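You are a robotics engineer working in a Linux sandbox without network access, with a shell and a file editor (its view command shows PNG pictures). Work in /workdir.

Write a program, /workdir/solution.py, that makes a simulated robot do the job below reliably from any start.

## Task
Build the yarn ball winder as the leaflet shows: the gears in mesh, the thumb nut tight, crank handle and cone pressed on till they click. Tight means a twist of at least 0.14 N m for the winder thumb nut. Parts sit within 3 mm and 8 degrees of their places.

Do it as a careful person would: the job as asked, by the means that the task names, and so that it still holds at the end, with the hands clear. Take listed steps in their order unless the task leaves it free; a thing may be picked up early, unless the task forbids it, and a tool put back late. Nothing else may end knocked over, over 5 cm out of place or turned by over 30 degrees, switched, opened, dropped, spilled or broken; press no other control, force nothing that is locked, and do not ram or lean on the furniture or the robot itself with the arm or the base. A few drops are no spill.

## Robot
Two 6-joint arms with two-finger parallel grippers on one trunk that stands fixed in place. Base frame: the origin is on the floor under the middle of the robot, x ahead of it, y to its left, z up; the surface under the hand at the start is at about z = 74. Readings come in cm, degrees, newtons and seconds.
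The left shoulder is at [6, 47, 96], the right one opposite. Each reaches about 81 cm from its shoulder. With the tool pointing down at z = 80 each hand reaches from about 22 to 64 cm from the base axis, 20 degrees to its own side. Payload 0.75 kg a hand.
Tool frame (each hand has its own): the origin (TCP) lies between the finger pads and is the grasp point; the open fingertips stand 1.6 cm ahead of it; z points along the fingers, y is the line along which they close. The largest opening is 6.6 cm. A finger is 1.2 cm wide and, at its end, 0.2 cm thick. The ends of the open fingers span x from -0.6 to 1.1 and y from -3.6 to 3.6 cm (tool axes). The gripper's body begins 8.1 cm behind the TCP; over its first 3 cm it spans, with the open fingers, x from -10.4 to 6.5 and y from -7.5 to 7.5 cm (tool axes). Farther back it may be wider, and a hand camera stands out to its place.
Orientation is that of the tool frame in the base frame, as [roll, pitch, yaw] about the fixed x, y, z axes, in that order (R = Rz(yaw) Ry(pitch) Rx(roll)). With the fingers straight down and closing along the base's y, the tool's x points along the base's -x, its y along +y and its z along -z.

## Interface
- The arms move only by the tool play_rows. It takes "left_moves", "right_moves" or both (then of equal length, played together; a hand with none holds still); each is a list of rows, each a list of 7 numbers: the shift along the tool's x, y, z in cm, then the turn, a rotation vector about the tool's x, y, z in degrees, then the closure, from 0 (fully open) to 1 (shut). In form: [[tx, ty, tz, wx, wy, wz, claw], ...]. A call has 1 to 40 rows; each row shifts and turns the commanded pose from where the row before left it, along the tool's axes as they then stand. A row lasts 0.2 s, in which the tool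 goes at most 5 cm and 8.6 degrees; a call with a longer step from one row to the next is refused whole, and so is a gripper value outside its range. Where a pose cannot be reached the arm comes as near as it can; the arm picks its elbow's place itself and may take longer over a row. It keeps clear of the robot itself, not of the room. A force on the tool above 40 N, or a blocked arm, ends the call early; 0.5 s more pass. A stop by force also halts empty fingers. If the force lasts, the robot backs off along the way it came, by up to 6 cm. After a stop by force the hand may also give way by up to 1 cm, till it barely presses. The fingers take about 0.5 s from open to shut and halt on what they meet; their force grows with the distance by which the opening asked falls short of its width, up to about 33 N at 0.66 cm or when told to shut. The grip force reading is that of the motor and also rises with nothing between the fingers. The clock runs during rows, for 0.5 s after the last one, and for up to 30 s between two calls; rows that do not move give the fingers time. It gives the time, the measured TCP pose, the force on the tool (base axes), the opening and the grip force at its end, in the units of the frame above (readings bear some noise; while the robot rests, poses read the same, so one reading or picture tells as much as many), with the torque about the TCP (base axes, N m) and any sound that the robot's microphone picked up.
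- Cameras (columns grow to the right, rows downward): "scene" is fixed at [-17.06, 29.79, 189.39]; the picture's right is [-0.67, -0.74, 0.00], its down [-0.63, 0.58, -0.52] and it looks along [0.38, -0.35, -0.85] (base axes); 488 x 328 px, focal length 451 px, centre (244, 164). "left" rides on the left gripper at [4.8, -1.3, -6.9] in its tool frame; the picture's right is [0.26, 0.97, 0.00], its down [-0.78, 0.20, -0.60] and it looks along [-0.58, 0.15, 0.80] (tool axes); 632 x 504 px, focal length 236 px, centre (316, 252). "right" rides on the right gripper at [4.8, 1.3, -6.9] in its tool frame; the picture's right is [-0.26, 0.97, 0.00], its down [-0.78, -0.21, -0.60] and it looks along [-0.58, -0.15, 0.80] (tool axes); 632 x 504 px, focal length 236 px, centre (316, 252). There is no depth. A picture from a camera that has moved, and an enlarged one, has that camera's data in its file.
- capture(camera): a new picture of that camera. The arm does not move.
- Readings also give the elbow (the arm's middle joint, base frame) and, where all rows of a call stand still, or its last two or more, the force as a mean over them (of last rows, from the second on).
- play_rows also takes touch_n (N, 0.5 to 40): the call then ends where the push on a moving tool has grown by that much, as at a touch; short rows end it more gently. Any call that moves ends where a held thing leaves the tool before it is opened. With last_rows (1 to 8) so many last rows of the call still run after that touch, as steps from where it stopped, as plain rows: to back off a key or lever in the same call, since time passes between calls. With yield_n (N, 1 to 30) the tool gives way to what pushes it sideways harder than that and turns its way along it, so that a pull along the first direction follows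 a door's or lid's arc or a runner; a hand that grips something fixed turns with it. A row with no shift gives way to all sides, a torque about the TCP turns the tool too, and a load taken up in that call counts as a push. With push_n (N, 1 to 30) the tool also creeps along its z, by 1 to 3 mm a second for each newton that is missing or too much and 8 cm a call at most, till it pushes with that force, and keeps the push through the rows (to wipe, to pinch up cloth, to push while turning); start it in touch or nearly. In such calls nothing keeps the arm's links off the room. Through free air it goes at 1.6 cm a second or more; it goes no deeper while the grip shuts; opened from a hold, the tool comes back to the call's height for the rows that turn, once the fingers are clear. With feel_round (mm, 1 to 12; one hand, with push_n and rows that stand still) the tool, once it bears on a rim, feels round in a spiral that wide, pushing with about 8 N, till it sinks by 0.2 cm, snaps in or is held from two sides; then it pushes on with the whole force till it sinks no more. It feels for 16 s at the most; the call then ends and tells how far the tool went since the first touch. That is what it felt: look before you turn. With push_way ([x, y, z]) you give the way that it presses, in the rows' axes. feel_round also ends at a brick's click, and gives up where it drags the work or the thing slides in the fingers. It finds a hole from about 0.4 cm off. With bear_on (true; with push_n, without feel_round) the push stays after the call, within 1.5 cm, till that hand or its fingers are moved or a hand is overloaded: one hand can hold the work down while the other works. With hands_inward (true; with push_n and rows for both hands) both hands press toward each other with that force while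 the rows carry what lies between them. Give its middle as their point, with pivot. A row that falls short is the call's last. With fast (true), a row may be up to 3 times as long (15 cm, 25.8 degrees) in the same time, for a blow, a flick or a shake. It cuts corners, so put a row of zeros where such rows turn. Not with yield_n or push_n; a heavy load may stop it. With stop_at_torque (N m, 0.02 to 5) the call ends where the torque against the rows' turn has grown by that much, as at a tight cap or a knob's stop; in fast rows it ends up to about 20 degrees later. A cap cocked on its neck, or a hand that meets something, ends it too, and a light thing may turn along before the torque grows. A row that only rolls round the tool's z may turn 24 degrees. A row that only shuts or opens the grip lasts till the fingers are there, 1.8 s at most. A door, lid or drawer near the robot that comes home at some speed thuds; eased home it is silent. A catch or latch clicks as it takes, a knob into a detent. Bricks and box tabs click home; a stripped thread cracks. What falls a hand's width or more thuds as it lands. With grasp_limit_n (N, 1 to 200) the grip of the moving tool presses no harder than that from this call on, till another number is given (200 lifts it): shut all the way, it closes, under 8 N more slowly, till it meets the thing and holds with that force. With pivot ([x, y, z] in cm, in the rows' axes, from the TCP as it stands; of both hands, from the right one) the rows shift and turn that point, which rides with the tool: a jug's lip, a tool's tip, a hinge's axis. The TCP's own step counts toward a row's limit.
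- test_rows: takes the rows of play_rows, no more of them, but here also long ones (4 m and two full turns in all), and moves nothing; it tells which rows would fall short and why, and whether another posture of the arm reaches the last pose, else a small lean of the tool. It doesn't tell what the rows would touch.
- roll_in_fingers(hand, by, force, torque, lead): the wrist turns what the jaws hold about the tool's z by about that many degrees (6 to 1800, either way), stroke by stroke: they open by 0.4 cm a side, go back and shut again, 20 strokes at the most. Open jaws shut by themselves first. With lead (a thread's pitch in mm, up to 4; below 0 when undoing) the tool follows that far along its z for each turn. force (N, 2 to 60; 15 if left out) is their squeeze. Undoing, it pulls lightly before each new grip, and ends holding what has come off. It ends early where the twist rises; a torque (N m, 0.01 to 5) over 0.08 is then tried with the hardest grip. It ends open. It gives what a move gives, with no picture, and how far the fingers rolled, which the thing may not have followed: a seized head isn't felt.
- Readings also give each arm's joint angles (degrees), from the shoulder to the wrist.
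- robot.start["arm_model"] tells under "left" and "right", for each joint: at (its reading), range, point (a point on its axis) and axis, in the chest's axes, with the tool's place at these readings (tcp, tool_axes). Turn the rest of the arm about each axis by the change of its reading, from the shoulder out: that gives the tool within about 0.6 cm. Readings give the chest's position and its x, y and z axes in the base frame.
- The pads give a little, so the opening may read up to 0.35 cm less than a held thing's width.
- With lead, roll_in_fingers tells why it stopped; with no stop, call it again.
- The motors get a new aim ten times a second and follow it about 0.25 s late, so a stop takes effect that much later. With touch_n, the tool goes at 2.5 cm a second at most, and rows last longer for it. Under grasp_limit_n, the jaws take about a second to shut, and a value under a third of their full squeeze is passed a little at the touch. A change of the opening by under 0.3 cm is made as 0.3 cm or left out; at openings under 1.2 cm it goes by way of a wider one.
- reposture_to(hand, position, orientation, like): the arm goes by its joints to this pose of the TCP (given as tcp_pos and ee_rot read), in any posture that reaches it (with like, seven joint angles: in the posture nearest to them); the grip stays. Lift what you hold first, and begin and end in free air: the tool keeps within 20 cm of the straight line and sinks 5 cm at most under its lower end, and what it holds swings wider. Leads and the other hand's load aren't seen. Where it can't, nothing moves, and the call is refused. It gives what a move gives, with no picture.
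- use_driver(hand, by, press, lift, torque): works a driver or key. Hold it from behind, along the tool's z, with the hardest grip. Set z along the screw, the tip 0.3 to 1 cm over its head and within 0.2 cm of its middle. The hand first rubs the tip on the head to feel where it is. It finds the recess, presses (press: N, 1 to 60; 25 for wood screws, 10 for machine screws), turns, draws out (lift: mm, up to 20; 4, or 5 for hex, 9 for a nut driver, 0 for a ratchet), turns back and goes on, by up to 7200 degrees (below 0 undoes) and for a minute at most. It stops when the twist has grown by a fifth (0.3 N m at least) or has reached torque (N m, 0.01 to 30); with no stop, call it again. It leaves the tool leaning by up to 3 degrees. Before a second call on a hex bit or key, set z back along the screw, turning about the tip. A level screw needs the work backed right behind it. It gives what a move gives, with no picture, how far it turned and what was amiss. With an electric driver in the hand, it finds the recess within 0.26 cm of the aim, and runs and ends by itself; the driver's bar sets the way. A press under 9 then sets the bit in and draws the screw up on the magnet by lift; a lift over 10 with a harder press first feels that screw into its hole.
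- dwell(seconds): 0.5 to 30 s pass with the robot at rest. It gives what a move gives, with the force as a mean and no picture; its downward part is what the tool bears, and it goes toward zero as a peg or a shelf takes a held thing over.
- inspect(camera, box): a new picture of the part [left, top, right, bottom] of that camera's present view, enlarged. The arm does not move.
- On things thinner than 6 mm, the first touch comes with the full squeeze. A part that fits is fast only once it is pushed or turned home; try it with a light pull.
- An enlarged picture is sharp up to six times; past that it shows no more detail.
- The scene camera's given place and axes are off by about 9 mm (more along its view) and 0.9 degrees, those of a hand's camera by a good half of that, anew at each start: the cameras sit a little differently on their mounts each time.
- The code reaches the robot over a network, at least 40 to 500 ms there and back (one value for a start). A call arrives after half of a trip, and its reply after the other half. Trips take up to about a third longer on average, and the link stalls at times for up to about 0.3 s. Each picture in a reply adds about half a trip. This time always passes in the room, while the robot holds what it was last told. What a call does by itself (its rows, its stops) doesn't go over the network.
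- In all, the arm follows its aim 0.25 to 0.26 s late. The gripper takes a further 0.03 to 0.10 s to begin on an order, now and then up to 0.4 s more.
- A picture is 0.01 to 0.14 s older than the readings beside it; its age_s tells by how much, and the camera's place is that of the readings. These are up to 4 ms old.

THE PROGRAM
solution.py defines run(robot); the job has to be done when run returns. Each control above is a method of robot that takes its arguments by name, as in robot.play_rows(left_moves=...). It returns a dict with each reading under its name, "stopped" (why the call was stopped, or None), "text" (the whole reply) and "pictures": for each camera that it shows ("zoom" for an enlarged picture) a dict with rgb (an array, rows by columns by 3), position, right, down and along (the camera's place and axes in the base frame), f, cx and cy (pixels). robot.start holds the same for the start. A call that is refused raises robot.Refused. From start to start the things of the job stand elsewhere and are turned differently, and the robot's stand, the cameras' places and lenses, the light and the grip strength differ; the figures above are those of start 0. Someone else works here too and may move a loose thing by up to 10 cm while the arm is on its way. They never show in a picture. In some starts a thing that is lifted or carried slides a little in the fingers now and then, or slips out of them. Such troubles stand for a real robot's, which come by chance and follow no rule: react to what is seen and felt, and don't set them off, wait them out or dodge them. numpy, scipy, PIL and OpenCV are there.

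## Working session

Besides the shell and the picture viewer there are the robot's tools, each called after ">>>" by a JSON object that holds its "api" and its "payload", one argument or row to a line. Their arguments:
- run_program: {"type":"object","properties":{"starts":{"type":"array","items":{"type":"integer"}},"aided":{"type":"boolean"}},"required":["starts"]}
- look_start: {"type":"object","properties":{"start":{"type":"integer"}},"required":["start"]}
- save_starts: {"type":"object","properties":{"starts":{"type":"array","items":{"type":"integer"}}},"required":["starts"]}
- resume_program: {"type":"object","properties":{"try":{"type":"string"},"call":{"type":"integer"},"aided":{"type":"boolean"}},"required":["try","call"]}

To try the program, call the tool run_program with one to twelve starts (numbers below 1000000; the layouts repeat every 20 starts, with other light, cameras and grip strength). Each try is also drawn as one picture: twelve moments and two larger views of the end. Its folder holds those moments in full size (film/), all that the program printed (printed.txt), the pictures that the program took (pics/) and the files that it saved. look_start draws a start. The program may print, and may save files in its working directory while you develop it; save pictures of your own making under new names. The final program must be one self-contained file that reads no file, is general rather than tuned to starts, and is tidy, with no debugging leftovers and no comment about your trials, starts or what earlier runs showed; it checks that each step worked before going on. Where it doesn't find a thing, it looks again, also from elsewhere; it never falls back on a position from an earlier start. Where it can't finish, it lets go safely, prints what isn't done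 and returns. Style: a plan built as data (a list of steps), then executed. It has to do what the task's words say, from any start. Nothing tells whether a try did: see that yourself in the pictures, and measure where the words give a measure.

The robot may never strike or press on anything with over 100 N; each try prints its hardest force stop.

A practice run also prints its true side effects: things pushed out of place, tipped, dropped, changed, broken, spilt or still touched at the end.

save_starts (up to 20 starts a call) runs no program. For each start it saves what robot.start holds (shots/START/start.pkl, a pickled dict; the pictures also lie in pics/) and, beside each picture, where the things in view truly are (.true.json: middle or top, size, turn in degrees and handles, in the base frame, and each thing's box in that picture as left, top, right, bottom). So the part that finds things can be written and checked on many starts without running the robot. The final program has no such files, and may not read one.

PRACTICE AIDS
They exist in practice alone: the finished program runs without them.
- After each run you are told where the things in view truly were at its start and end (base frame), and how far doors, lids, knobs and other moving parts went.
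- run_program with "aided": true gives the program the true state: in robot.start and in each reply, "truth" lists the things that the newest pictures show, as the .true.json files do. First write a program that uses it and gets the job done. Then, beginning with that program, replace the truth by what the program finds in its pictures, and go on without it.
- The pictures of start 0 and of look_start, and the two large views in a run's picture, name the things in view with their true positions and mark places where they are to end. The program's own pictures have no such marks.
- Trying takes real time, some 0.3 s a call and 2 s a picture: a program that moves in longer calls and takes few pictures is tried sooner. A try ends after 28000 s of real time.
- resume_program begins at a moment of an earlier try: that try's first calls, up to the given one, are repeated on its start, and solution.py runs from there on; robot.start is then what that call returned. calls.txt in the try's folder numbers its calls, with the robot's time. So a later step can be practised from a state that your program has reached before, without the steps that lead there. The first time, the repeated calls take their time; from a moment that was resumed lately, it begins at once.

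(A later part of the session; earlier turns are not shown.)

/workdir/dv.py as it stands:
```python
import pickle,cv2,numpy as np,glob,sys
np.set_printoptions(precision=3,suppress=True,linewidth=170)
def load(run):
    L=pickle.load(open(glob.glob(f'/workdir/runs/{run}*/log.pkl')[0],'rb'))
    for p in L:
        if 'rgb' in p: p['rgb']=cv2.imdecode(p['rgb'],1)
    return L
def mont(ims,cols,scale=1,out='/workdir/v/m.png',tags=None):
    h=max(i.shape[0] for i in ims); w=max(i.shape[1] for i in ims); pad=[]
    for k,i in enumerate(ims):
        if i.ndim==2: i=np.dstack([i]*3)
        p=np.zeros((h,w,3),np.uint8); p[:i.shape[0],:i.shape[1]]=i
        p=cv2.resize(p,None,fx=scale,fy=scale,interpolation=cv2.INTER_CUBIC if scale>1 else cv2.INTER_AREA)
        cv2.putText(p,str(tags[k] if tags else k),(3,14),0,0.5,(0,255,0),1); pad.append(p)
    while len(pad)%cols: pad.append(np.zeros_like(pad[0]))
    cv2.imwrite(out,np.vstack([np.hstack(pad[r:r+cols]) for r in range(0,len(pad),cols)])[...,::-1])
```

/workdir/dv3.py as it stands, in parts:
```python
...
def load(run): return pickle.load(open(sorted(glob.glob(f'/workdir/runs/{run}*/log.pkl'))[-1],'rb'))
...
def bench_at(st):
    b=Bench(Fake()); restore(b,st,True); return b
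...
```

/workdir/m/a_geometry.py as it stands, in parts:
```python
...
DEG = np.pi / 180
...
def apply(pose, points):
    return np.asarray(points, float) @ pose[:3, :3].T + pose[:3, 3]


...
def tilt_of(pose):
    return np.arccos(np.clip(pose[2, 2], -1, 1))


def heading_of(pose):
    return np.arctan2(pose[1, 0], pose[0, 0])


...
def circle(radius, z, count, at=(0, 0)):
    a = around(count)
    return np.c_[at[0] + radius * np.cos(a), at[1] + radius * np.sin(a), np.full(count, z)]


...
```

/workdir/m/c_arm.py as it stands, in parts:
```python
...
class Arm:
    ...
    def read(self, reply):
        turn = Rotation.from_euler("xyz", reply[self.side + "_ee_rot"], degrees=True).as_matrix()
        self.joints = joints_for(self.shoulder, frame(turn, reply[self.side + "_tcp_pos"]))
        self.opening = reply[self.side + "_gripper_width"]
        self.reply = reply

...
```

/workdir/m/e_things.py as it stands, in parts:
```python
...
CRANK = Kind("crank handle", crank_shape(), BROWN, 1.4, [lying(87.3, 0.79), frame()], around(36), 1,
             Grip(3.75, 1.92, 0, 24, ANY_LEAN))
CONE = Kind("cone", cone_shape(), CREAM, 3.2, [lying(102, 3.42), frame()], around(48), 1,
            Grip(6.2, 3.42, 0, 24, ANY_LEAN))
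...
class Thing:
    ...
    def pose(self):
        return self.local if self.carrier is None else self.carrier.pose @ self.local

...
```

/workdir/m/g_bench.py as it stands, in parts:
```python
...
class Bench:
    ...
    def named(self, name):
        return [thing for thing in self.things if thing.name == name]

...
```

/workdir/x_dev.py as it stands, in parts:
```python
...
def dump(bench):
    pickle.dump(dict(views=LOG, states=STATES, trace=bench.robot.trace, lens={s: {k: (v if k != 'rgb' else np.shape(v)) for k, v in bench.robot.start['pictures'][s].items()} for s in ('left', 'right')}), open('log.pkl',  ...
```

>>> {"api": "run_program", "payload": {
  "starts": [11,12,13,14,15,16,17,18,19],
  "aided": true
}}

```text
start 11: the program ran to its end; ended at 119 s after 53 calls; force stops 0; side effects: none; picture: runs/013_start11/film.png
truly, at the start (base frame, cm): brass spacer middle [28.3, -8.5, 74.5], turned -11.0 degrees; brass spacer middle [36.8, -35.7, 74.5], turned 175.0 degrees; large gear middle [58.3, -45.4, 75.7], turned 7.0 degrees; small gear middle [32.4, 2.2, 76.0], turned 96.0 degrees; yarn guide middle [44.0, 10.8, 80.0], turned -79.0 degrees; winder thumb nut middle [27.1, -31.7, 74.6], turned 140.0 degrees; crank handle middle [41.3, -26.5, 76.9], turned -128.0 degrees; winding cone middle [38.7, -47.8, 76.5], turned -147.0 degrees; parts holder middle [44.6, 7.9, 75.6], turned -79.0 degrees; safety pin box middle [47.5, 24.0, 74.8], turned -97.0 degrees; leaflet middle [66.2, -14.3, 87.3], turned -83.0 degrees; teal mailer right inner wall middle [37.8, 32.7, 74.1], turned to 0.0 degrees (shut 90.0, open 0.0)
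truly, at the end (base frame, cm): brass spacer middle [28.3, -8.5, 74.5], turned -11.0 degrees; brass spacer middle [36.8, -35.7, 74.5], turned 175.0 degrees; large gear middle [58.3, -45.4, 75.7], turned 7.0 degrees; small gear middle [32.4, 2.2, 76.0], turned 96.0 degrees; yarn guide middle [44.0, 10.8, 80.0], turned -79.0 degrees; winder thumb nut middle [27.1, -31.7, 74.6], turned 140.0 degrees; crank handle middle [41.3, -26.5, 76.9], turned -128.0 degrees; winding cone middle [38.7, -47.8, 76.5], turned -147.0 degrees; parts holder middle [44.6, 7.9, 75.6], turned -79.0 degrees; leaflet middle [66.2, -14.3, 87.3], turned -83.0 degrees; teal mailer right front ear middle [28.1, 41.1, 74.1], turned to -0.0 degrees (shut 90.0, open 0.0); teal mailer right inner wall middle [37.8, 32.7, 74.1], turned to 0.0 degrees (shut 90.0, open 0.0); teal mailer right wall top middle [37.8, 36.4, 74.1], turned to 0.0 degrees (shut 90.0, open 0.0); teal mailer right outer wall middle [37.8, 40.2, 74.1], turned to 0.0 degrees (shut 90.0, open 0.0); safety pin box middle [47.5, 24.0, 74.8], turned -97.0 degrees; teal mailer front wall middle [28.0, 54.0, 74.1], turned to 0.0 degrees (shut 90.0, open 0.0)
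truly, parts that move: teal mailer right inner wall turns from 90 (shut) to 0 (open) degrees: 0 at the start, 0 to 0 on the way, 0 at the end; teal mailer right front ear turns from 90 (shut) to 0 (open) degrees: -0 at the start, -0 to -0 on the way, -0 at the end; teal mailer right wall top turns from 90 (shut) to 0 (open) degrees: 0 at the start, 0 to 0 on the way, 0 at the end; teal mailer right outer wall turns from 90 (shut) to 0 (open) degrees: 0 at the start, 0 to 0 on the way, 0 at the end; teal mailer front wall turns from 90 (shut) to 0 (open) degrees: 0 at the start, 0 to 0 on the way, 0 at the end; teal mailer right back ear turns from 90 (shut) to 0 (open) degrees: 0 at the start, 0 to 0 on the way, 0 at the end; teal mailer right lid wing turns from 90 (shut) to 0 (open) degrees: 0 at the start, 0 to 0 on the way, 0 at the end
base [ 43.96 -16.91  74.04] -90 11 cpu 45 real 292

start 12: the program ran to its end; ended at 85 s after 47 calls; force stops 0; side effects: none; picture: runs/013_start12/film.png
truly, at the start (base frame, cm): brass spacer middle [38.3, -22.8, 74.5], turned 43.0 degrees; brass spacer middle [37.2, -1.3, 74.5], turned -31.0 degrees; large gear middle [59.8, -34.2, 75.7], turned 179.0 degrees; small gear middle [62.3, -10.7, 76.0], turned 61.0 degrees; yarn guide middle [52.5, 7.6, 80.0], turned -123.0 degrees; winder thumb nut middle [36.7, -29.1, 74.6], turned 38.0 degrees; crank handle middle [58.9, -22.2, 74.9], turned 27.0 degrees; winding cone middle [35.1, -42.3, 76.6], turned -106.0 degrees; parts holder middle [50.8, 5.1, 75.6], turned -123.0 degrees; safety pin box middle [52.5, 19.0, 74.8], turned -97.0 degrees; teal mailer right inner wall middle [42.8, 27.7, 74.1], turned to 0.0 degrees (shut 90.0, open 0.0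)
truly, at the end (base frame, cm): brass spacer middle [38.3, -22.8, 74.5], turned 43.0 degrees; brass spacer middle [37.2, -1.3, 74.5], turned -31.0 degrees; large gear middle [59.8, -34.2, 75.7], turned 179.0 degrees; small gear middle [62.3, -10.7, 76.0], turned 61.0 degrees; yarn guide middle [52.5, 7.6, 80.0], turned -123.0 degrees; winder thumb nut middle [36.7, -29.1, 74.6], turned 38.0 degrees; crank handle middle [58.9, -22.2, 74.9], turned 27.0 degrees; winding cone middle [35.1, -42.3, 76.6], turned -106.0 degrees; teal mailer right front ear middle [33.1, 36.1, 74.1], turned to -0.0 degrees (shut 90.0, open 0.0); teal mailer front wall middle [33.0, 49.0, 74.1], turned to 0.0 degrees (shut 90.0, open 0.0); teal mailer right outer wall middle [42.8, 35.2, 74.1], turned to 0.0 degrees (shut 90.0, open 0.0); teal mailer right wall top middle [42.8, 31.4, 74.1], turned to 0.0 degrees (shut 90.0, open 0.0); teal mailer right inner wall middle [42.8, 27.7, 74.1], turned to 0.0 degrees (shut 90.0, open 0.0); parts holder middle [50.8, 5.1, 75.6], turned -123.0 degrees; leaflet middle [79.4, -25.4, 87.3], turned -89.0 degrees; teal mailer middle [42.8, 49.0, 74.1], turned -90.0 degrees
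truly, parts that move: teal mailer right inner wall turns from 90 (shut) to 0 (open) degrees: 0 at the start, 0 to 0 on the way, 0 at the end; teal mailer right front ear turns from 90 (shut) to 0 (open) degrees: -0 at the start, -0 to -0 on the way, -0 at the end; teal mailer right wall top turns from 90 (shut) to 0 (open) degrees: 0 at the start, 0 to 0 on the way, 0 at the end; teal mailer right outer wall turns from 90 (shut) to 0 (open) degrees: 0 at the start, 0 to 0 on the way, 0 at the end; teal mailer front wall turns from 90 (shut) to 0 (open) degrees: 0 at the start, 0 to 0 on the way, 0 at the end; teal mailer right back ear turns from 90 (shut) to 0 (open) degrees: 0 at the start, 0 to 0 on the way, 0 at the end; teal mailer right lid wing turns from 90 (shut) to 0 (open) degrees: 0 at the start, 0 to 0 on the way, 0 at the end; teal mailer left front ear turns from 90 (shut) to 0 (open) degrees: -0 at the start, -0 to -0 on the way, -0 at the end
  return _methods._mean(a, axis=axis, dtype=dtype,
  ret = um.true_divide(
base [ 48.08 -22.02  74.03] -89 11 cpu 41 real 202

start 13: the program ran to its end; ended at 107 s after 53 calls; force stops 0; side effects: none; picture: runs/013_start13/film.png
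truly, at the start (base frame, cm): brass spacer middle [35.4, -11.2, 74.5], turned -107.0 degrees; brass spacer middle [37.6, -32.2, 74.5], turned -132.0 degrees; large gear middle [49.3, -37.3, 75.7], turned -15.0 degrees; small gear middle [32.4, 0.2, 76.0], turned 87.0 degrees; yarn guide middle [56.9, 13.3, 80.0], turned -108.0 degrees; winder thumb nut middle [34.9, -16.9, 74.6], turned 22.0 degrees; crank handle middle [57.8, -24.6, 74.9], turned -36.0 degrees; winding cone middle [33.3, -42.6, 76.6], turned -90.0 degrees; leaflet middle [77.7, -19.0, 87.3], turned -84.0 degrees; parts holder middle [56.0, 10.4, 75.6], turned -108.0 degrees
truly, at the end (base frame, cm): brass spacer middle [35.4, -11.2, 74.5], turned -107.0 degrees; brass spacer middle [37.6, -32.2, 74.5], turned -132.0 degrees; large gear middle [49.3, -37.3, 75.7], turned -15.0 degrees; small gear middle [32.4, 0.2, 76.0], turned 87.0 degrees; yarn guide middle [56.9, 13.3, 80.0], turned -108.0 degrees; winder thumb nut middle [34.9, -16.9, 74.6], turned 22.0 degrees; crank handle middle [57.8, -24.6, 74.9], turned -36.0 degrees; winding cone middle [33.3, -42.6, 76.6], turned -90.0 degrees; teal mailer right front ear middle [33.1, 46.1, 74.1], turned to -0.0 degrees (shut 90.0, open 0.0); teal mailer right inner wall middle [42.8, 37.7, 74.1], turned to 0.0 degrees (shut 90.0, open 0.0); parts holder middle [56.0, 10.4, 75.6], turned -108.0 degrees; teal mailer right wall top middle [42.8, 41.4, 74.1], turned to 0.0 degrees (shut 90.0, open 0.0); teal mailer right outer wall middle [42.8, 45.2, 74.1], turned to 0.0 degrees (shut 90.0, open 0.0); safety pin box middle [52.5, 29.0, 74.8], turned -97.0 degrees; teal mailer front wall middle [33.0, 59.0, 74.1], turned to 0.0 degrees (shut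 90.0, open 0.0); leaflet middle [77.7, -19.0, 87.3], turned -84.0 degrees
truly, parts that move: teal mailer right front ear turns from 90 (shut) to 0 (open) degrees: -0 at the start, -0 to -0 on the way, -0 at the end; teal mailer right inner wall turns from 90 (shut) to 0 (open) degrees: 0 at the start, 0 to 0 on the way, 0 at the end; teal mailer right wall top turns from 90 (shut) to 0 (open) degrees: 0 at the start, 0 to 0 on the way, 0 at the end; teal mailer right outer wall turns from 90 (shut) to 0 (open) degrees: 0 at the start, 0 to 0 on the way, 0 at the end; teal mailer front wall turns from 90 (shut) to 0 (open) degrees: 0 at the start, 0 to 0 on the way, 0 at the end; teal mailer right back ear turns from 90 (shut) to 0 (open) degrees: 0 at the start, 0 to 0 on the way, 0 at the end
base [ 48.24 -12.21  73.99] -90 11 cpu 50 real 274

start 14: the program ran to its end; ended at 123 s after 53 calls; force stops 0; side effects: none; picture: runs/013_start14/film.png
truly, at the start (base frame, cm): brass spacer middle [57.1, 2.5, 74.5], turned 26.0 degrees; brass spacer middle [51.7, 6.0, 74.5], turned 131.0 degrees; large gear middle [55.5, -36.9, 75.7], turned -120.0 degrees; small gear middle [31.9, -26.8, 76.0], turned 164.0 degrees; yarn guide middle [51.5, 18.7, 80.0], turned -97.0 degrees; winder thumb nut middle [35.1, 4.4, 74.6], turned 65.0 degrees; crank handle middle [40.2, 3.5, 74.9], turned 178.0 degrees; winding cone middle [60.8, -20.2, 76.6], turned -118.0 degrees; parts holder middle [51.1, 15.7, 75.6], turned -97.0 degrees; safety pin box middle [52.5, 29.0, 74.8], turned -97.0 degrees; teal mailer right inner wall middle [42.8, 37.7, 74.1], turned to 0.0 degrees (shut 90.0, open 0.0); teal mailer right wall top middle [42.8,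 41.4, 74.1], turned to 0.0 degrees (shut 90.0, open 0.0)
truly, at the end (base frame, cm): brass spacer middle [57.1, 2.5, 74.5], turned 26.0 degrees; brass spacer middle [51.7, 6.0, 74.5], turned 131.0 degrees; large gear middle [55.5, -36.9, 75.7], turned -120.0 degrees; small gear middle [31.9, -26.8, 76.0], turned 164.0 degrees; yarn guide middle [51.5, 18.7, 80.0], turned -97.0 degrees; winder thumb nut middle [35.1, 4.4, 74.6], turned 65.0 degrees; crank handle middle [40.2, 3.5, 74.9], turned 178.0 degrees; winding cone middle [60.8, -20.2, 76.6], turned -118.0 degrees; teal mailer right front ear middle [33.1, 46.1, 74.1], turned to -0.0 degrees (shut 90.0, open 0.0); teal mailer right inner wall middle [42.8, 37.7, 74.1], turned to 0.0 degrees (shut 90.0, open 0.0); teal mailer right wall top middle [42.8, 41.4, 74.1], turned to 0.0 degrees (shut 90.0, open 0.0); teal mailer right outer wall middle [42.8, 45.2, 74.1], turned to 0.0 degrees (shut 90.0, open 0.0); parts holder middle [51.1, 15.7, 75.6], turned -97.0 degrees; safety pin box middle [52.5, 29.0, 74.8], turned -97.0 degrees; teal mailer front wall middle [33.0, 59.0, 74.1], turned to 0.0 degrees (shut 90.0, open 0.0); leaflet middle [79.2, -15.2, 87.3], turned -93.0 degrees
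truly, parts that move: teal mailer right inner wall turns from 90 (shut) to 0 (open) degrees: 0 at the start, 0 to 0 on the way, 0 at the end; teal mailer right wall top turns from 90 (shut) to 0 (open) degrees: 0 at the start, 0 to 0 on the way, 0 at the end; teal mailer right front ear turns from 90 (shut) to 0 (open) degrees: -0 at the start, -0 to -0 on the way, -0 at the end; teal mailer right outer wall turns from 90 (shut) to 0 (open) degrees: 0 at the start, 0 to 0 on the way, 0 at the end; teal mailer front wall turns from 90 (shut) to 0 (open) degrees: 0 at the start, 0 to 0 on the way, 0 at the end; teal mailer right back ear turns from 90 (shut) to 0 (open) degrees: 0 at the start, 0 to 0 on the way, 0 at the end
base [ 48.38 -12.41  73.97] -90 11 cpu 48 real 300

start 15: the program ran to its end; ended at 117 s after 53 calls; force stops 0; side effects: none; picture: runs/013_start15/film.png
truly, at the start (base frame, cm): brass spacer middle [54.1, 14.1, 74.5], turned -81.0 degrees; brass spacer middle [22.2, 4.9, 74.5], turned -1.0 degrees; large gear middle [44.0, -36.6, 75.7], turned -120.0 degrees; small gear middle [27.4, -8.6, 76.0], turned 129.0 degrees; yarn guide middle [49.3, 2.0, 80.0], turned -63.0 degrees; winder thumb nut middle [20.8, -28.3, 74.6], turned -110.0 degrees; crank handle middle [51.4, 21.7, 74.9], turned -56.0 degrees; winding cone middle [46.2, -20.8, 76.6], turned 89.0 degrees; parts holder middle [50.6, -0.6, 75.6], turned -63.0 degrees; safety pin box middle [42.5, 29.0, 74.8], turned -97.0 degrees; teal mailer right inner wall middle [32.8, 37.7, 74.1], turned to 0.0 degrees (shut 90.0, open 0.0); leaflet middle [68.0, -6.4, 87.3], turned -88.0 degrees; teal mailer right wall top middle [32.8, 41.4, 74.1], turned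 to 0.0 degrees (shut 90.0, open 0.0)
truly, at the end (base frame, cm): brass spacer middle [54.1, 14.1, 74.5], turned -81.0 degrees; brass spacer middle [22.2, 4.9, 74.5], turned -1.0 degrees; large gear middle [44.0, -36.6, 75.7], turned -120.0 degrees; small gear middle [27.4, -8.6, 76.0], turned 129.0 degrees; yarn guide middle [49.3, 2.0, 80.0], turned -63.0 degrees; winder thumb nut middle [20.8, -28.3, 74.6], turned -110.0 degrees; crank handle middle [51.4, 21.7, 74.9], turned -56.0 degrees; winding cone middle [46.2, -20.8, 76.6], turned 89.0 degrees; parts holder middle [50.6, -0.6, 75.6], turned -63.0 degrees; teal mailer right inner wall middle [32.8, 37.7, 74.1], turned to 0.0 degrees (shut 90.0, open 0.0); teal mailer right wall top middle [32.8, 41.4, 74.1], turned to 0.0 degrees (shut 90.0, open 0.0); teal mailer right outer wall middle [32.8, 45.2, 74.1], turned to 0.0 degrees (shut 90.0, open 0.0); safety pin box middle [42.5, 29.0, 74.8], turned -97.0 degrees; teal mailer right front ear middle [23.1, 46.1, 74.1], turned to -0.0 degrees (shut 90.0, open 0.0); leaflet middle [68.0, -6.4, 87.3], turned -88.0 degrees; teal mailer right back ear middle [42.5, 46.1, 74.1], turned to 0.0 degrees (shut 90.0, open 0.0)
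truly, parts that move: teal mailer right inner wall turns from 90 (shut) to 0 (open) degrees: 0 at the start, 0 to 0 on the way, 0 at the end; teal mailer right wall top turns from 90 (shut) to 0 (open) degrees: 0 at the start, 0 to 0 on the way, 0 at the end; teal mailer right outer wall turns from 90 (shut) to 0 (open) degrees: 0 at the start, 0 to 0 on the way, 0 at the end; teal mailer right front ear turns from 90 (shut) to 0 (open) degrees: -0 at the start, -0 to -0 on the way, -0 at the end; teal mailer right back ear turns from 90 (shut) to 0 (open) degrees: 0 at the start, 0 to 0 on the way, 0 at the end; teal mailer front wall turns from 90 (shut) to 0 (open) degrees: 0 at the start, 0 to 0 on the way, 0 at the end
base [ 38.38 -11.99  73.94] -90 11 cpu 52 real 299

start 16: the program ran to its end; ended at 124 s after 53 calls; force stops 0; side effects: none; picture: runs/013_start16/film.png
truly, at the start (base frame, cm): brass spacer middle [31.0, -37.3, 74.5], turned -18.0 degrees; brass spacer middle [24.1, -39.2, 74.5], turned -63.0 degrees; large gear middle [52.6, -41.3, 75.7], turned -123.0 degrees; small gear middle [31.4, -2.2, 76.0], turned 18.0 degrees; yarn guide middle [45.4, 10.3, 80.0], turned -111.0 degrees; winder thumb nut middle [33.8, -22.1, 74.6], turned 155.0 degrees; crank handle middle [33.5, -11.2, 74.9], turned -149.0 degrees; winding cone middle [33.0, -51.8, 76.6], turned 19.0 degrees; parts holder middle [44.4, 7.5, 75.6], turned -111.0 degrees; safety pin box middle [47.5, 24.0, 74.8], turned -97.0 degrees
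truly, at the end (base frame, cm): brass spacer middle [31.0, -37.3, 74.5], turned -18.0 degrees; large gear middle [52.6, -41.3, 75.7], turned -123.0 degrees; small gear middle [31.4, -2.2, 76.0], turned 18.0 degrees; yarn guide middle [45.4, 10.3, 80.0], turned -111.0 degrees; winder thumb nut middle [33.8, -22.1, 74.6], turned 155.0 degrees; crank handle middle [33.5, -11.2, 74.9], turned -149.0 degrees; winding cone middle [33.0, -51.8, 76.6], turned 19.0 degrees; parts holder middle [44.4, 7.5, 75.6], turned -111.0 degrees; teal mailer right front ear middle [28.1, 41.1, 74.1], turned to -0.0 degrees (shut 90.0, open 0.0); teal mailer right inner wall middle [37.8, 32.7, 74.1], turned to 0.0 degrees (shut 90.0, open 0.0); teal mailer right wall top middle [37.8, 36.4, 74.1], turned to 0.0 degrees (shut 90.0, open 0.0); teal mailer right outer wall middle [37.8, 40.2, 74.1], turned to 0.0 degrees (shut 90.0, open 0.0); leaflet middle [74.3, -22.7, 87.3], turned -92.0 degrees; teal mailer front wall middle [28.0, 54.0, 74.1], turned to 0.0 degrees (shut 90.0, open 0.0); safety pin box middle [47.5, 24.0, 74.8], turned -97.0 degrees; teal mailer middle [37.8, 54.0, 74.1], turned -90.0 degrees
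truly, parts that move: teal mailer right front ear turns from 90 (shut) to 0 (open) degrees: -0 at the start, -0 to -0 on the way, -0 at the end; teal mailer right inner wall turns from 90 (shut) to 0 (open) degrees: 0 at the start, 0 to 0 on the way, 0 at the end; teal mailer right wall top turns from 90 (shut) to 0 (open) degrees: 0 at the start, 0 to 0 on the way, 0 at the end; teal mailer right outer wall turns from 90 (shut) to 0 (open) degrees: 0 at the start, 0 to 0 on the way, 0 at the end; teal mailer front wall turns from 90 (shut) to 0 (open) degrees: 0 at the start, 0 to 0 on the way, 0 at the end; teal mailer back wall turns from 90 (shut) to 0 (open) degrees: -0 at the start, -0 to -0 on the way, -0 at the end; teal mailer right back ear turns from 90 (shut) to 0 (open) degrees: 0 at the start, 0 to 0 on the way, 0 at the end; teal mailer right lid wing turns from 90 (shut) to 0 (open) degrees: 0 at the start, 0 to 0 on the way, 0 at the end
base [ 43.84 -17.63  74.03] -90 11 cpu 46 real 292

start 17: the program ran to its end; ended at 142 s after 53 calls; force stops 0; side effects: none; picture: runs/013_start17/film.png
truly, at the start (base frame, cm): brass spacer middle [45.0, -13.6, 74.5], turned -132.0 degrees; brass spacer middle [63.0, -4.6, 74.5], turned 19.0 degrees; large gear middle [56.2, -39.0, 75.7], turned -6.0 degrees; small gear middle [38.9, 12.9, 76.0], turned -163.0 degrees; yarn guide middle [63.1, 10.3, 80.0], turned -98.0 degrees; winder thumb nut middle [36.9, -4.6, 74.6], turned 92.0 degrees; crank handle middle [38.1, -13.8, 74.9], turned -117.0 degrees; winding cone middle [35.8, -23.2, 76.6], turned -166.0 degrees
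truly, at the end (base frame, cm): brass spacer middle [45.0, -13.6, 74.5], turned -132.0 degrees; brass spacer middle [63.0, -4.6, 74.5], turned 19.0 degrees; large gear middle [56.2, -39.0, 75.7], turned -6.0 degrees; small gear middle [38.9, 12.9, 76.0], turned -163.0 degrees; yarn guide middle [63.1, 10.3, 80.0], turned -98.0 degrees; winder thumb nut middle [36.9, -4.6, 74.6], turned 92.0 degrees; crank handle middle [38.1, -13.8, 74.9], turned -117.0 degrees; winding cone middle [35.8, -23.2, 76.6], turned -166.0 degrees; leaflet middle [81.7, -16.2, 87.3], turned -85.0 degrees; parts holder middle [62.7, 7.3, 75.6], turned -98.0 degrees; teal mailer right front ear middle [38.1, 46.1, 74.1], turned to -0.0 degrees (shut 90.0, open 0.0); teal mailer right inner wall middle [47.8, 37.7, 74.1], turned to 0.0 degrees (shut 90.0, open 0.0); teal mailer right wall top middle [47.8, 41.4, 74.1], turned to 0.0 degrees (shut 90.0, open 0.0); teal mailer right outer wall middle [47.8, 45.2, 74.1], turned to 0.0 degrees (shut 90.0, open 0.0); teal mailer front wall middle [38.0, 59.0, 74.1], turned to 0.0 degrees (shut 90.0, open 0.0); safety pin box middle [57.5, 29.0, 74.8], turned -97.0 degrees
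truly, parts that move: teal mailer right front ear turns from 90 (shut) to 0 (open) degrees: -0 at the start, -0 to -0 on the way, -0 at the end; teal mailer right inner wall turns from 90 (shut) to 0 (open) degrees: 0 at the start, 0 to 0 on the way, 0 at the end; teal mailer right wall top turns from 90 (shut) to 0 (open) degrees: 0 at the start, 0 to 0 on the way, 0 at the end; teal mailer right outer wall turns from 90 (shut) to 0 (open) degrees: 0 at the start, 0 to 0 on the way, 0 at the end; teal mailer front wall turns from 90 (shut) to 0 (open) degrees: 0 at the start, 0 to 0 on the way, 0 at the end
base [ 53.07 -12.7   74.03] -91 11 cpu 48 real 323

start 18: the program ran to its end; ended at 106 s after 53 calls; force stops 0; side effects: none; picture: runs/013_start18/film.png
truly, at the start (base frame, cm): brass spacer middle [29.3, -32.0, 74.5], turned -23.0 degrees; brass spacer middle [28.4, 13.4, 74.5], turned 59.0 degrees; large gear middle [48.8, -38.3, 75.7], turned 145.0 degrees; small gear middle [33.6, 21.5, 76.0], turned 66.0 degrees; yarn guide middle [45.8, 14.8, 80.0], turned -62.0 degrees; winder thumb nut middle [30.4, -12.8, 74.6], turned 6.0 degrees; crank handle middle [53.6, -9.6, 74.9], turned 65.0 degrees; winding cone middle [55.7, -15.9, 76.5], turned 50.0 degrees; parts holder middle [47.2, 12.1, 75.6], turned -62.0 degrees; safety pin box middle [47.5, 29.0, 74.8], turned -97.0 degrees
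truly, at the end (base frame, cm): brass spacer middle [29.3, -32.0, 74.5], turned -23.0 degrees; brass spacer middle [28.4, 13.4, 74.5], turned 59.0 degrees; large gear middle [48.8, -38.3, 75.7], turned 145.0 degrees; small gear middle [33.6, 21.5, 76.0], turned 66.0 degrees; yarn guide middle [45.8, 14.8, 80.0], turned -62.0 degrees; winder thumb nut middle [30.4, -12.8, 74.6], turned 6.0 degrees; crank handle middle [53.6, -9.6, 74.9], turned 65.0 degrees; winding cone middle [55.7, -15.9, 76.5], turned 50.0 degrees; teal mailer right inner wall middle [37.8, 37.7, 74.1], turned to 0.0 degrees (shut 90.0, open 0.0); teal mailer right front ear middle [28.1, 46.1, 74.1], turned to -0.0 degrees (shut 90.0, open 0.0); teal mailer right wall top middle [37.8, 41.4, 74.1], turned to 0.0 degrees (shut 90.0, open 0.0); parts holder middle [47.2, 12.1, 75.6], turned -62.0 degrees; teal mailer right outer wall middle [37.8, 45.2, 74.1], turned to 0.0 degrees (shut 90.0, open 0.0); safety pin box middle [47.5, 29.0, 74.8], turned -97.0 degrees; teal mailer right back ear middle [47.5, 46.1, 74.1], turned to 0.0 degrees (shut 90.0, open 0.0); teal mailer front wall middle [28.0, 59.0, 74.1], turned to 0.0 degrees (shut 90.0, open 0.0)
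truly, parts that move: teal mailer right inner wall turns from 90 (shut) to 0 (open) degrees: 0 at the start, 0 to 0 on the way, 0 at the end; teal mailer right front ear turns from 90 (shut) to 0 (open) degrees: -0 at the start, -0 to -0 on the way, -0 at the end; teal mailer right wall top turns from 90 (shut) to 0 (open) degrees: 0 at the start, 0 to 0 on the way, 0 at the end; teal mailer right outer wall turns from 90 (shut) to 0 (open) degrees: 0 at the start, 0 to 0 on the way, 0 at the end; teal mailer right back ear turns from 90 (shut) to 0 (open) degrees: 0 at the start, 0 to 0 on the way, 0 at the end; teal mailer front wall turns from 90 (shut) to 0 (open) degrees: 0 at the start, 0 to 0 on the way, 0 at the end
base [ 44.33 -12.06  74.05] -90 11 cpu 49 real 286

start 19: the program ran to its end; ended at 130 s after 53 calls; force stops 0; side effects: none; picture: runs/013_start19/film.png
truly, at the start (base frame, cm): brass spacer middle [40.9, 13.7, 74.5], turned 8.0 degrees; brass spacer middle [34.6, -22.4, 74.5], turned -149.0 degrees; large gear middle [64.4, -38.4, 75.7], turned -145.0 degrees; small gear middle [30.7, 6.3, 76.0], turned -43.0 degrees; yarn guide middle [50.7, 14.3, 80.0], turned -98.0 degrees; winder thumb nut middle [32.3, -5.4, 74.6], turned -50.0 degrees; crank handle middle [33.0, 17.1, 74.9], turned 121.0 degrees; winding cone middle [30.5, -44.2, 76.6], turned -92.0 degrees; parts holder middle [50.3, 11.3, 75.6], turned -98.0 degrees; safety pin box middle [47.5, 29.0, 74.8], turned -97.0 degrees; teal mailer right inner wall middle [37.8, 37.7, 74.1], turned to 0.0 degrees (shut 90.0, open 0.0); leaflet middle [67.6, -2.2, 87.3], turned -86.0 degrees; teal mailer right wall top middle [37.8, 41.4, 74.1], turned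 to 0.0 degrees (shut 90.0, open 0.0)
truly, at the end (base frame, cm): brass spacer middle [40.9, 13.7, 74.5], turned 8.0 degrees; brass spacer middle [34.6, -22.4, 74.5], turned -149.0 degrees; large gear middle [64.4, -38.4, 75.7], turned -145.0 degrees; small gear middle [30.7, 6.3, 76.0], turned -43.0 degrees; yarn guide middle [50.7, 14.3, 80.0], turned -98.0 degrees; winder thumb nut middle [32.3, -5.4, 74.6], turned -50.0 degrees; crank handle middle [33.0, 17.1, 74.9], turned 121.0 degrees; winding cone middle [30.5, -44.2, 76.6], turned -92.0 degrees; teal mailer right inner wall middle [37.8, 37.7, 74.1], turned to 0.0 degrees (shut 90.0, open 0.0); teal mailer right front ear middle [28.1, 46.1, 74.1], turned to -0.0 degrees (shut 90.0, open 0.0); teal mailer right wall top middle [37.8, 41.4, 74.1], turned to 0.0 degrees (shut 90.0, open 0.0); teal mailer right outer wall middle [37.8, 45.2, 74.1], turned to 0.0 degrees (shut 90.0, open 0.0); parts holder middle [50.3, 11.3, 75.6], turned -98.0 degrees; safety pin box middle [47.5, 29.0, 74.8], turned -97.0 degrees; leaflet middle [67.6, -2.2, 87.3], turned -86.0 degrees; teal mailer right back ear middle [47.5, 46.1, 74.1], turned to 0.0 degrees (shut 90.0, open 0.0)
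truly, parts that move: teal mailer right inner wall turns from 90 (shut) to 0 (open) degrees: 0 at the start, 0 to 0 on the way, 0 at the end; teal mailer right wall top turns from 90 (shut) to 0 (open) degrees: 0 at the start, 0 to 0 on the way, 0 at the end; teal mailer right front ear turns from 90 (shut) to 0 (open) degrees: -0 at the start, -0 to -0 on the way, -0 at the end; teal mailer right outer wall turns from 90 (shut) to 0 (open) degrees: 0 at the start, 0 to 0 on the way, 0 at the end; teal mailer right back ear turns from 90 (shut) to 0 (open) degrees: 0 at the start, 0 to 0 on the way, 0 at the end; teal mailer front wall turns from 90 (shut) to 0 (open) degrees: 0 at the start, 0 to 0 on the way, 0 at the end
base [ 43.52 -13.1   73.96] -91 11 cpu 50 real 300
```

```bash
cd /workdir
cat > t23.py <<'E'
__name__='x'; exec(open('/workdir/dv3.py').read())
NAMES={'spacer':'brass spacer','thumb nut':'winder thumb nut','cone':'winding cone','holder':'parts holder'}
W={}; ims=[]
for s in range(20):
    L=pickle.load(open(glob.glob(f'runs/01[123]_start{s}/log.pkl')[0],'rb')); st=L['states']['surveyed'][1]; b=bench_at(st); W[s]=st
    T={(t['name'],tuple(t['centre'])):t for p in L['views'] for t in p['truth'] or [] if 'size' in t}
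    out=[]
    for t in b.things[2:]:
        ts=[u for u in T.values() if u['name']==NAMES.get(t.name,t.name)]
        if not ts: out.append(t.name+'?'); continue
        e=min((t.middle-u['centre'] for u in ts),key=np.linalg.norm); 
        if np.linalg.norm(e[:2])>1.3 or abs(e[2])>.3: out.append(f'{t.name}{e.round(1)}')
    print(s,len(L['views']),out,[f"{n}:{heading_of(b.named(n)[0].pose)/DEG:.0f}/{tilt_of(b.named(n)[0].pose)/DEG:.0f}" for n in('crank handle','cone')],[a.errors[12:15].round(1).tolist() for a in b.arms])
    img=np.full((400,400,3),255,np.uint8); P=lambda p:np.c_[(28-p[:,1])*4.4,(95-p[:,0])*4.4+0].astype(np.int32)
    for t in b.things:
        for f in [0]:
            cv2.polylines(img,[cv2.convexHull(P(apply(t.pose,t.shape.corners)))],True,(200,0,0) if t.kind in(CRANK,CONE) else (0,0,0),1)
        if t.kind in(CRANK,CONE): cv2.circle(img,tuple(P(t.pose[None,:3,3])[0]),3,(200,0,0),-1)
    for a in b.arms: cv2.circle(img,tuple(P(a.shoulder[None])[0]),int(59.8*4.4),(0,150,255),1)
    ims.append(img)
pickle.dump(W,open('worlds.pkl','wb')); mont(ims,5,1)
E
python t23.py
```

```text
0 24 ['leaflet[ 0.9  2.1 -0.1]', 'large gear[ 1.3  0.6 -0.1]'] ['crank handle:51/90', 'cone:73/102'] [[-0.3, 0.1, 0.9], [0.1, 0.3, -0.1]]
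1 32 [] ['crank handle:-120/88', 'cone:-66/101'] [[-0.4, -0.4, 0.9], [-0.2, 0.2, -0.5]]
2 24 ['leaflet[ 0.6 -1.8 -0. ]', 'crank handle[-0.5 -0.1 -0.3]'] ['crank handle:160/92', 'cone:-81/102'] [[0.4, -0.0, -0.0], [0.3, -0.0, -1.0]]
3 24 [] ['crank handle:-88/85', 'cone:150/102'] [[0.3, -0.0, -0.7], [-0.1, 0.2, -0.3]]
4 24 [] ['crank handle:-58/91', 'cone:-55/102'] [[0.1, 0.3, -0.0], [-0.1, 0.1, 0.4]]
5 24 [] ['crank handle:-110/88', 'cone:120/102'] [[0.6, 0.1, -0.2], [0.7, -0.0, -0.5]]
6 24 [] ['crank handle:119/86', 'cone:125/102'] [[0.0, -0.4, -0.3], [-0.3, -0.1, -0.3]]
7 24 [] ['crank handle:-102/90', 'cone:-13/102'] [[-0.8, -0.0, 0.4], [0.3, -0.1, 0.2]]
8 24 [] ['crank handle:78/91', 'cone:160/102'] [[0.4, -0.3, 0.3], [0.3, 0.1, 0.3]]
9 32 ['leaflet[ 1.1  0.9 -0. ]'] ['crank handle:-72/104', 'cone:-64/102'] [[0.4, 0.1, 0.3], [0.4, 0.4, -0.6]]
10 24 ['holder[ 1.1 -0.8 -0.1]', 'yarn guide[ 1.  -0.9 -0.1]'] ['crank handle:-119/87', 'cone:111/102'] [[0.4, -0.5, 0.0], [-0.2, 0.3, 0.5]]
11 24 ['leaflet[ 0.2  2.5 -0. ]'] ['crank handle:50/86', 'cone:33/102'] [[-0.2, 0.1, -0.5], [-0.7, 0.6, 0.6]]
12 20 [] ['crank handle:130/87', 'cone:133/102'] [[0.6, 0.5, 0.4], [-0.1, -0.8, -0.2]]
13 24 [] ['crank handle:70/86', 'cone:159/102'] [[0.0, -0.5, 0.6], [0.4, -0.0, 0.3]]
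14 24 [] ['crank handle:81/88', 'cone:61/102'] [[0.7, 0.1, -0.0], [0.6, -0.1, -1.0]]
15 24 ['crank handle[ 0.2  0.8 -0.6]'] ['crank handle:-160/88', 'cone:-91/102'] [[-0.3, 0.2, -0.1], [0.6, 0.5, -0.1]]
16 24 [] ['crank handle:108/90', 'cone:-161/102'] [[-0.3, 0.1, 0.7], [0.0, -0.1, -0.6]]
17 24 [] ['crank handle:140/87', 'cone:94/102'] [[0.2, 0.2, 0.0], [-0.1, 0.1, 0.5]]
18 24 ['leaflet[ 2.   0.2 -0. ]'] ['crank handle:170/87', 'cone:-130/102'] [[0.5, 0.5, -0.1], [0.4, 0.3, -0.1]]
19 24 ['leaflet[ 1.1 -0.8 -0. ]'] ['crank handle:37/90', 'cone:133/102'] [[-0.4, -0.1, 0.5], [0.6, -0.4, -0.4]]
```

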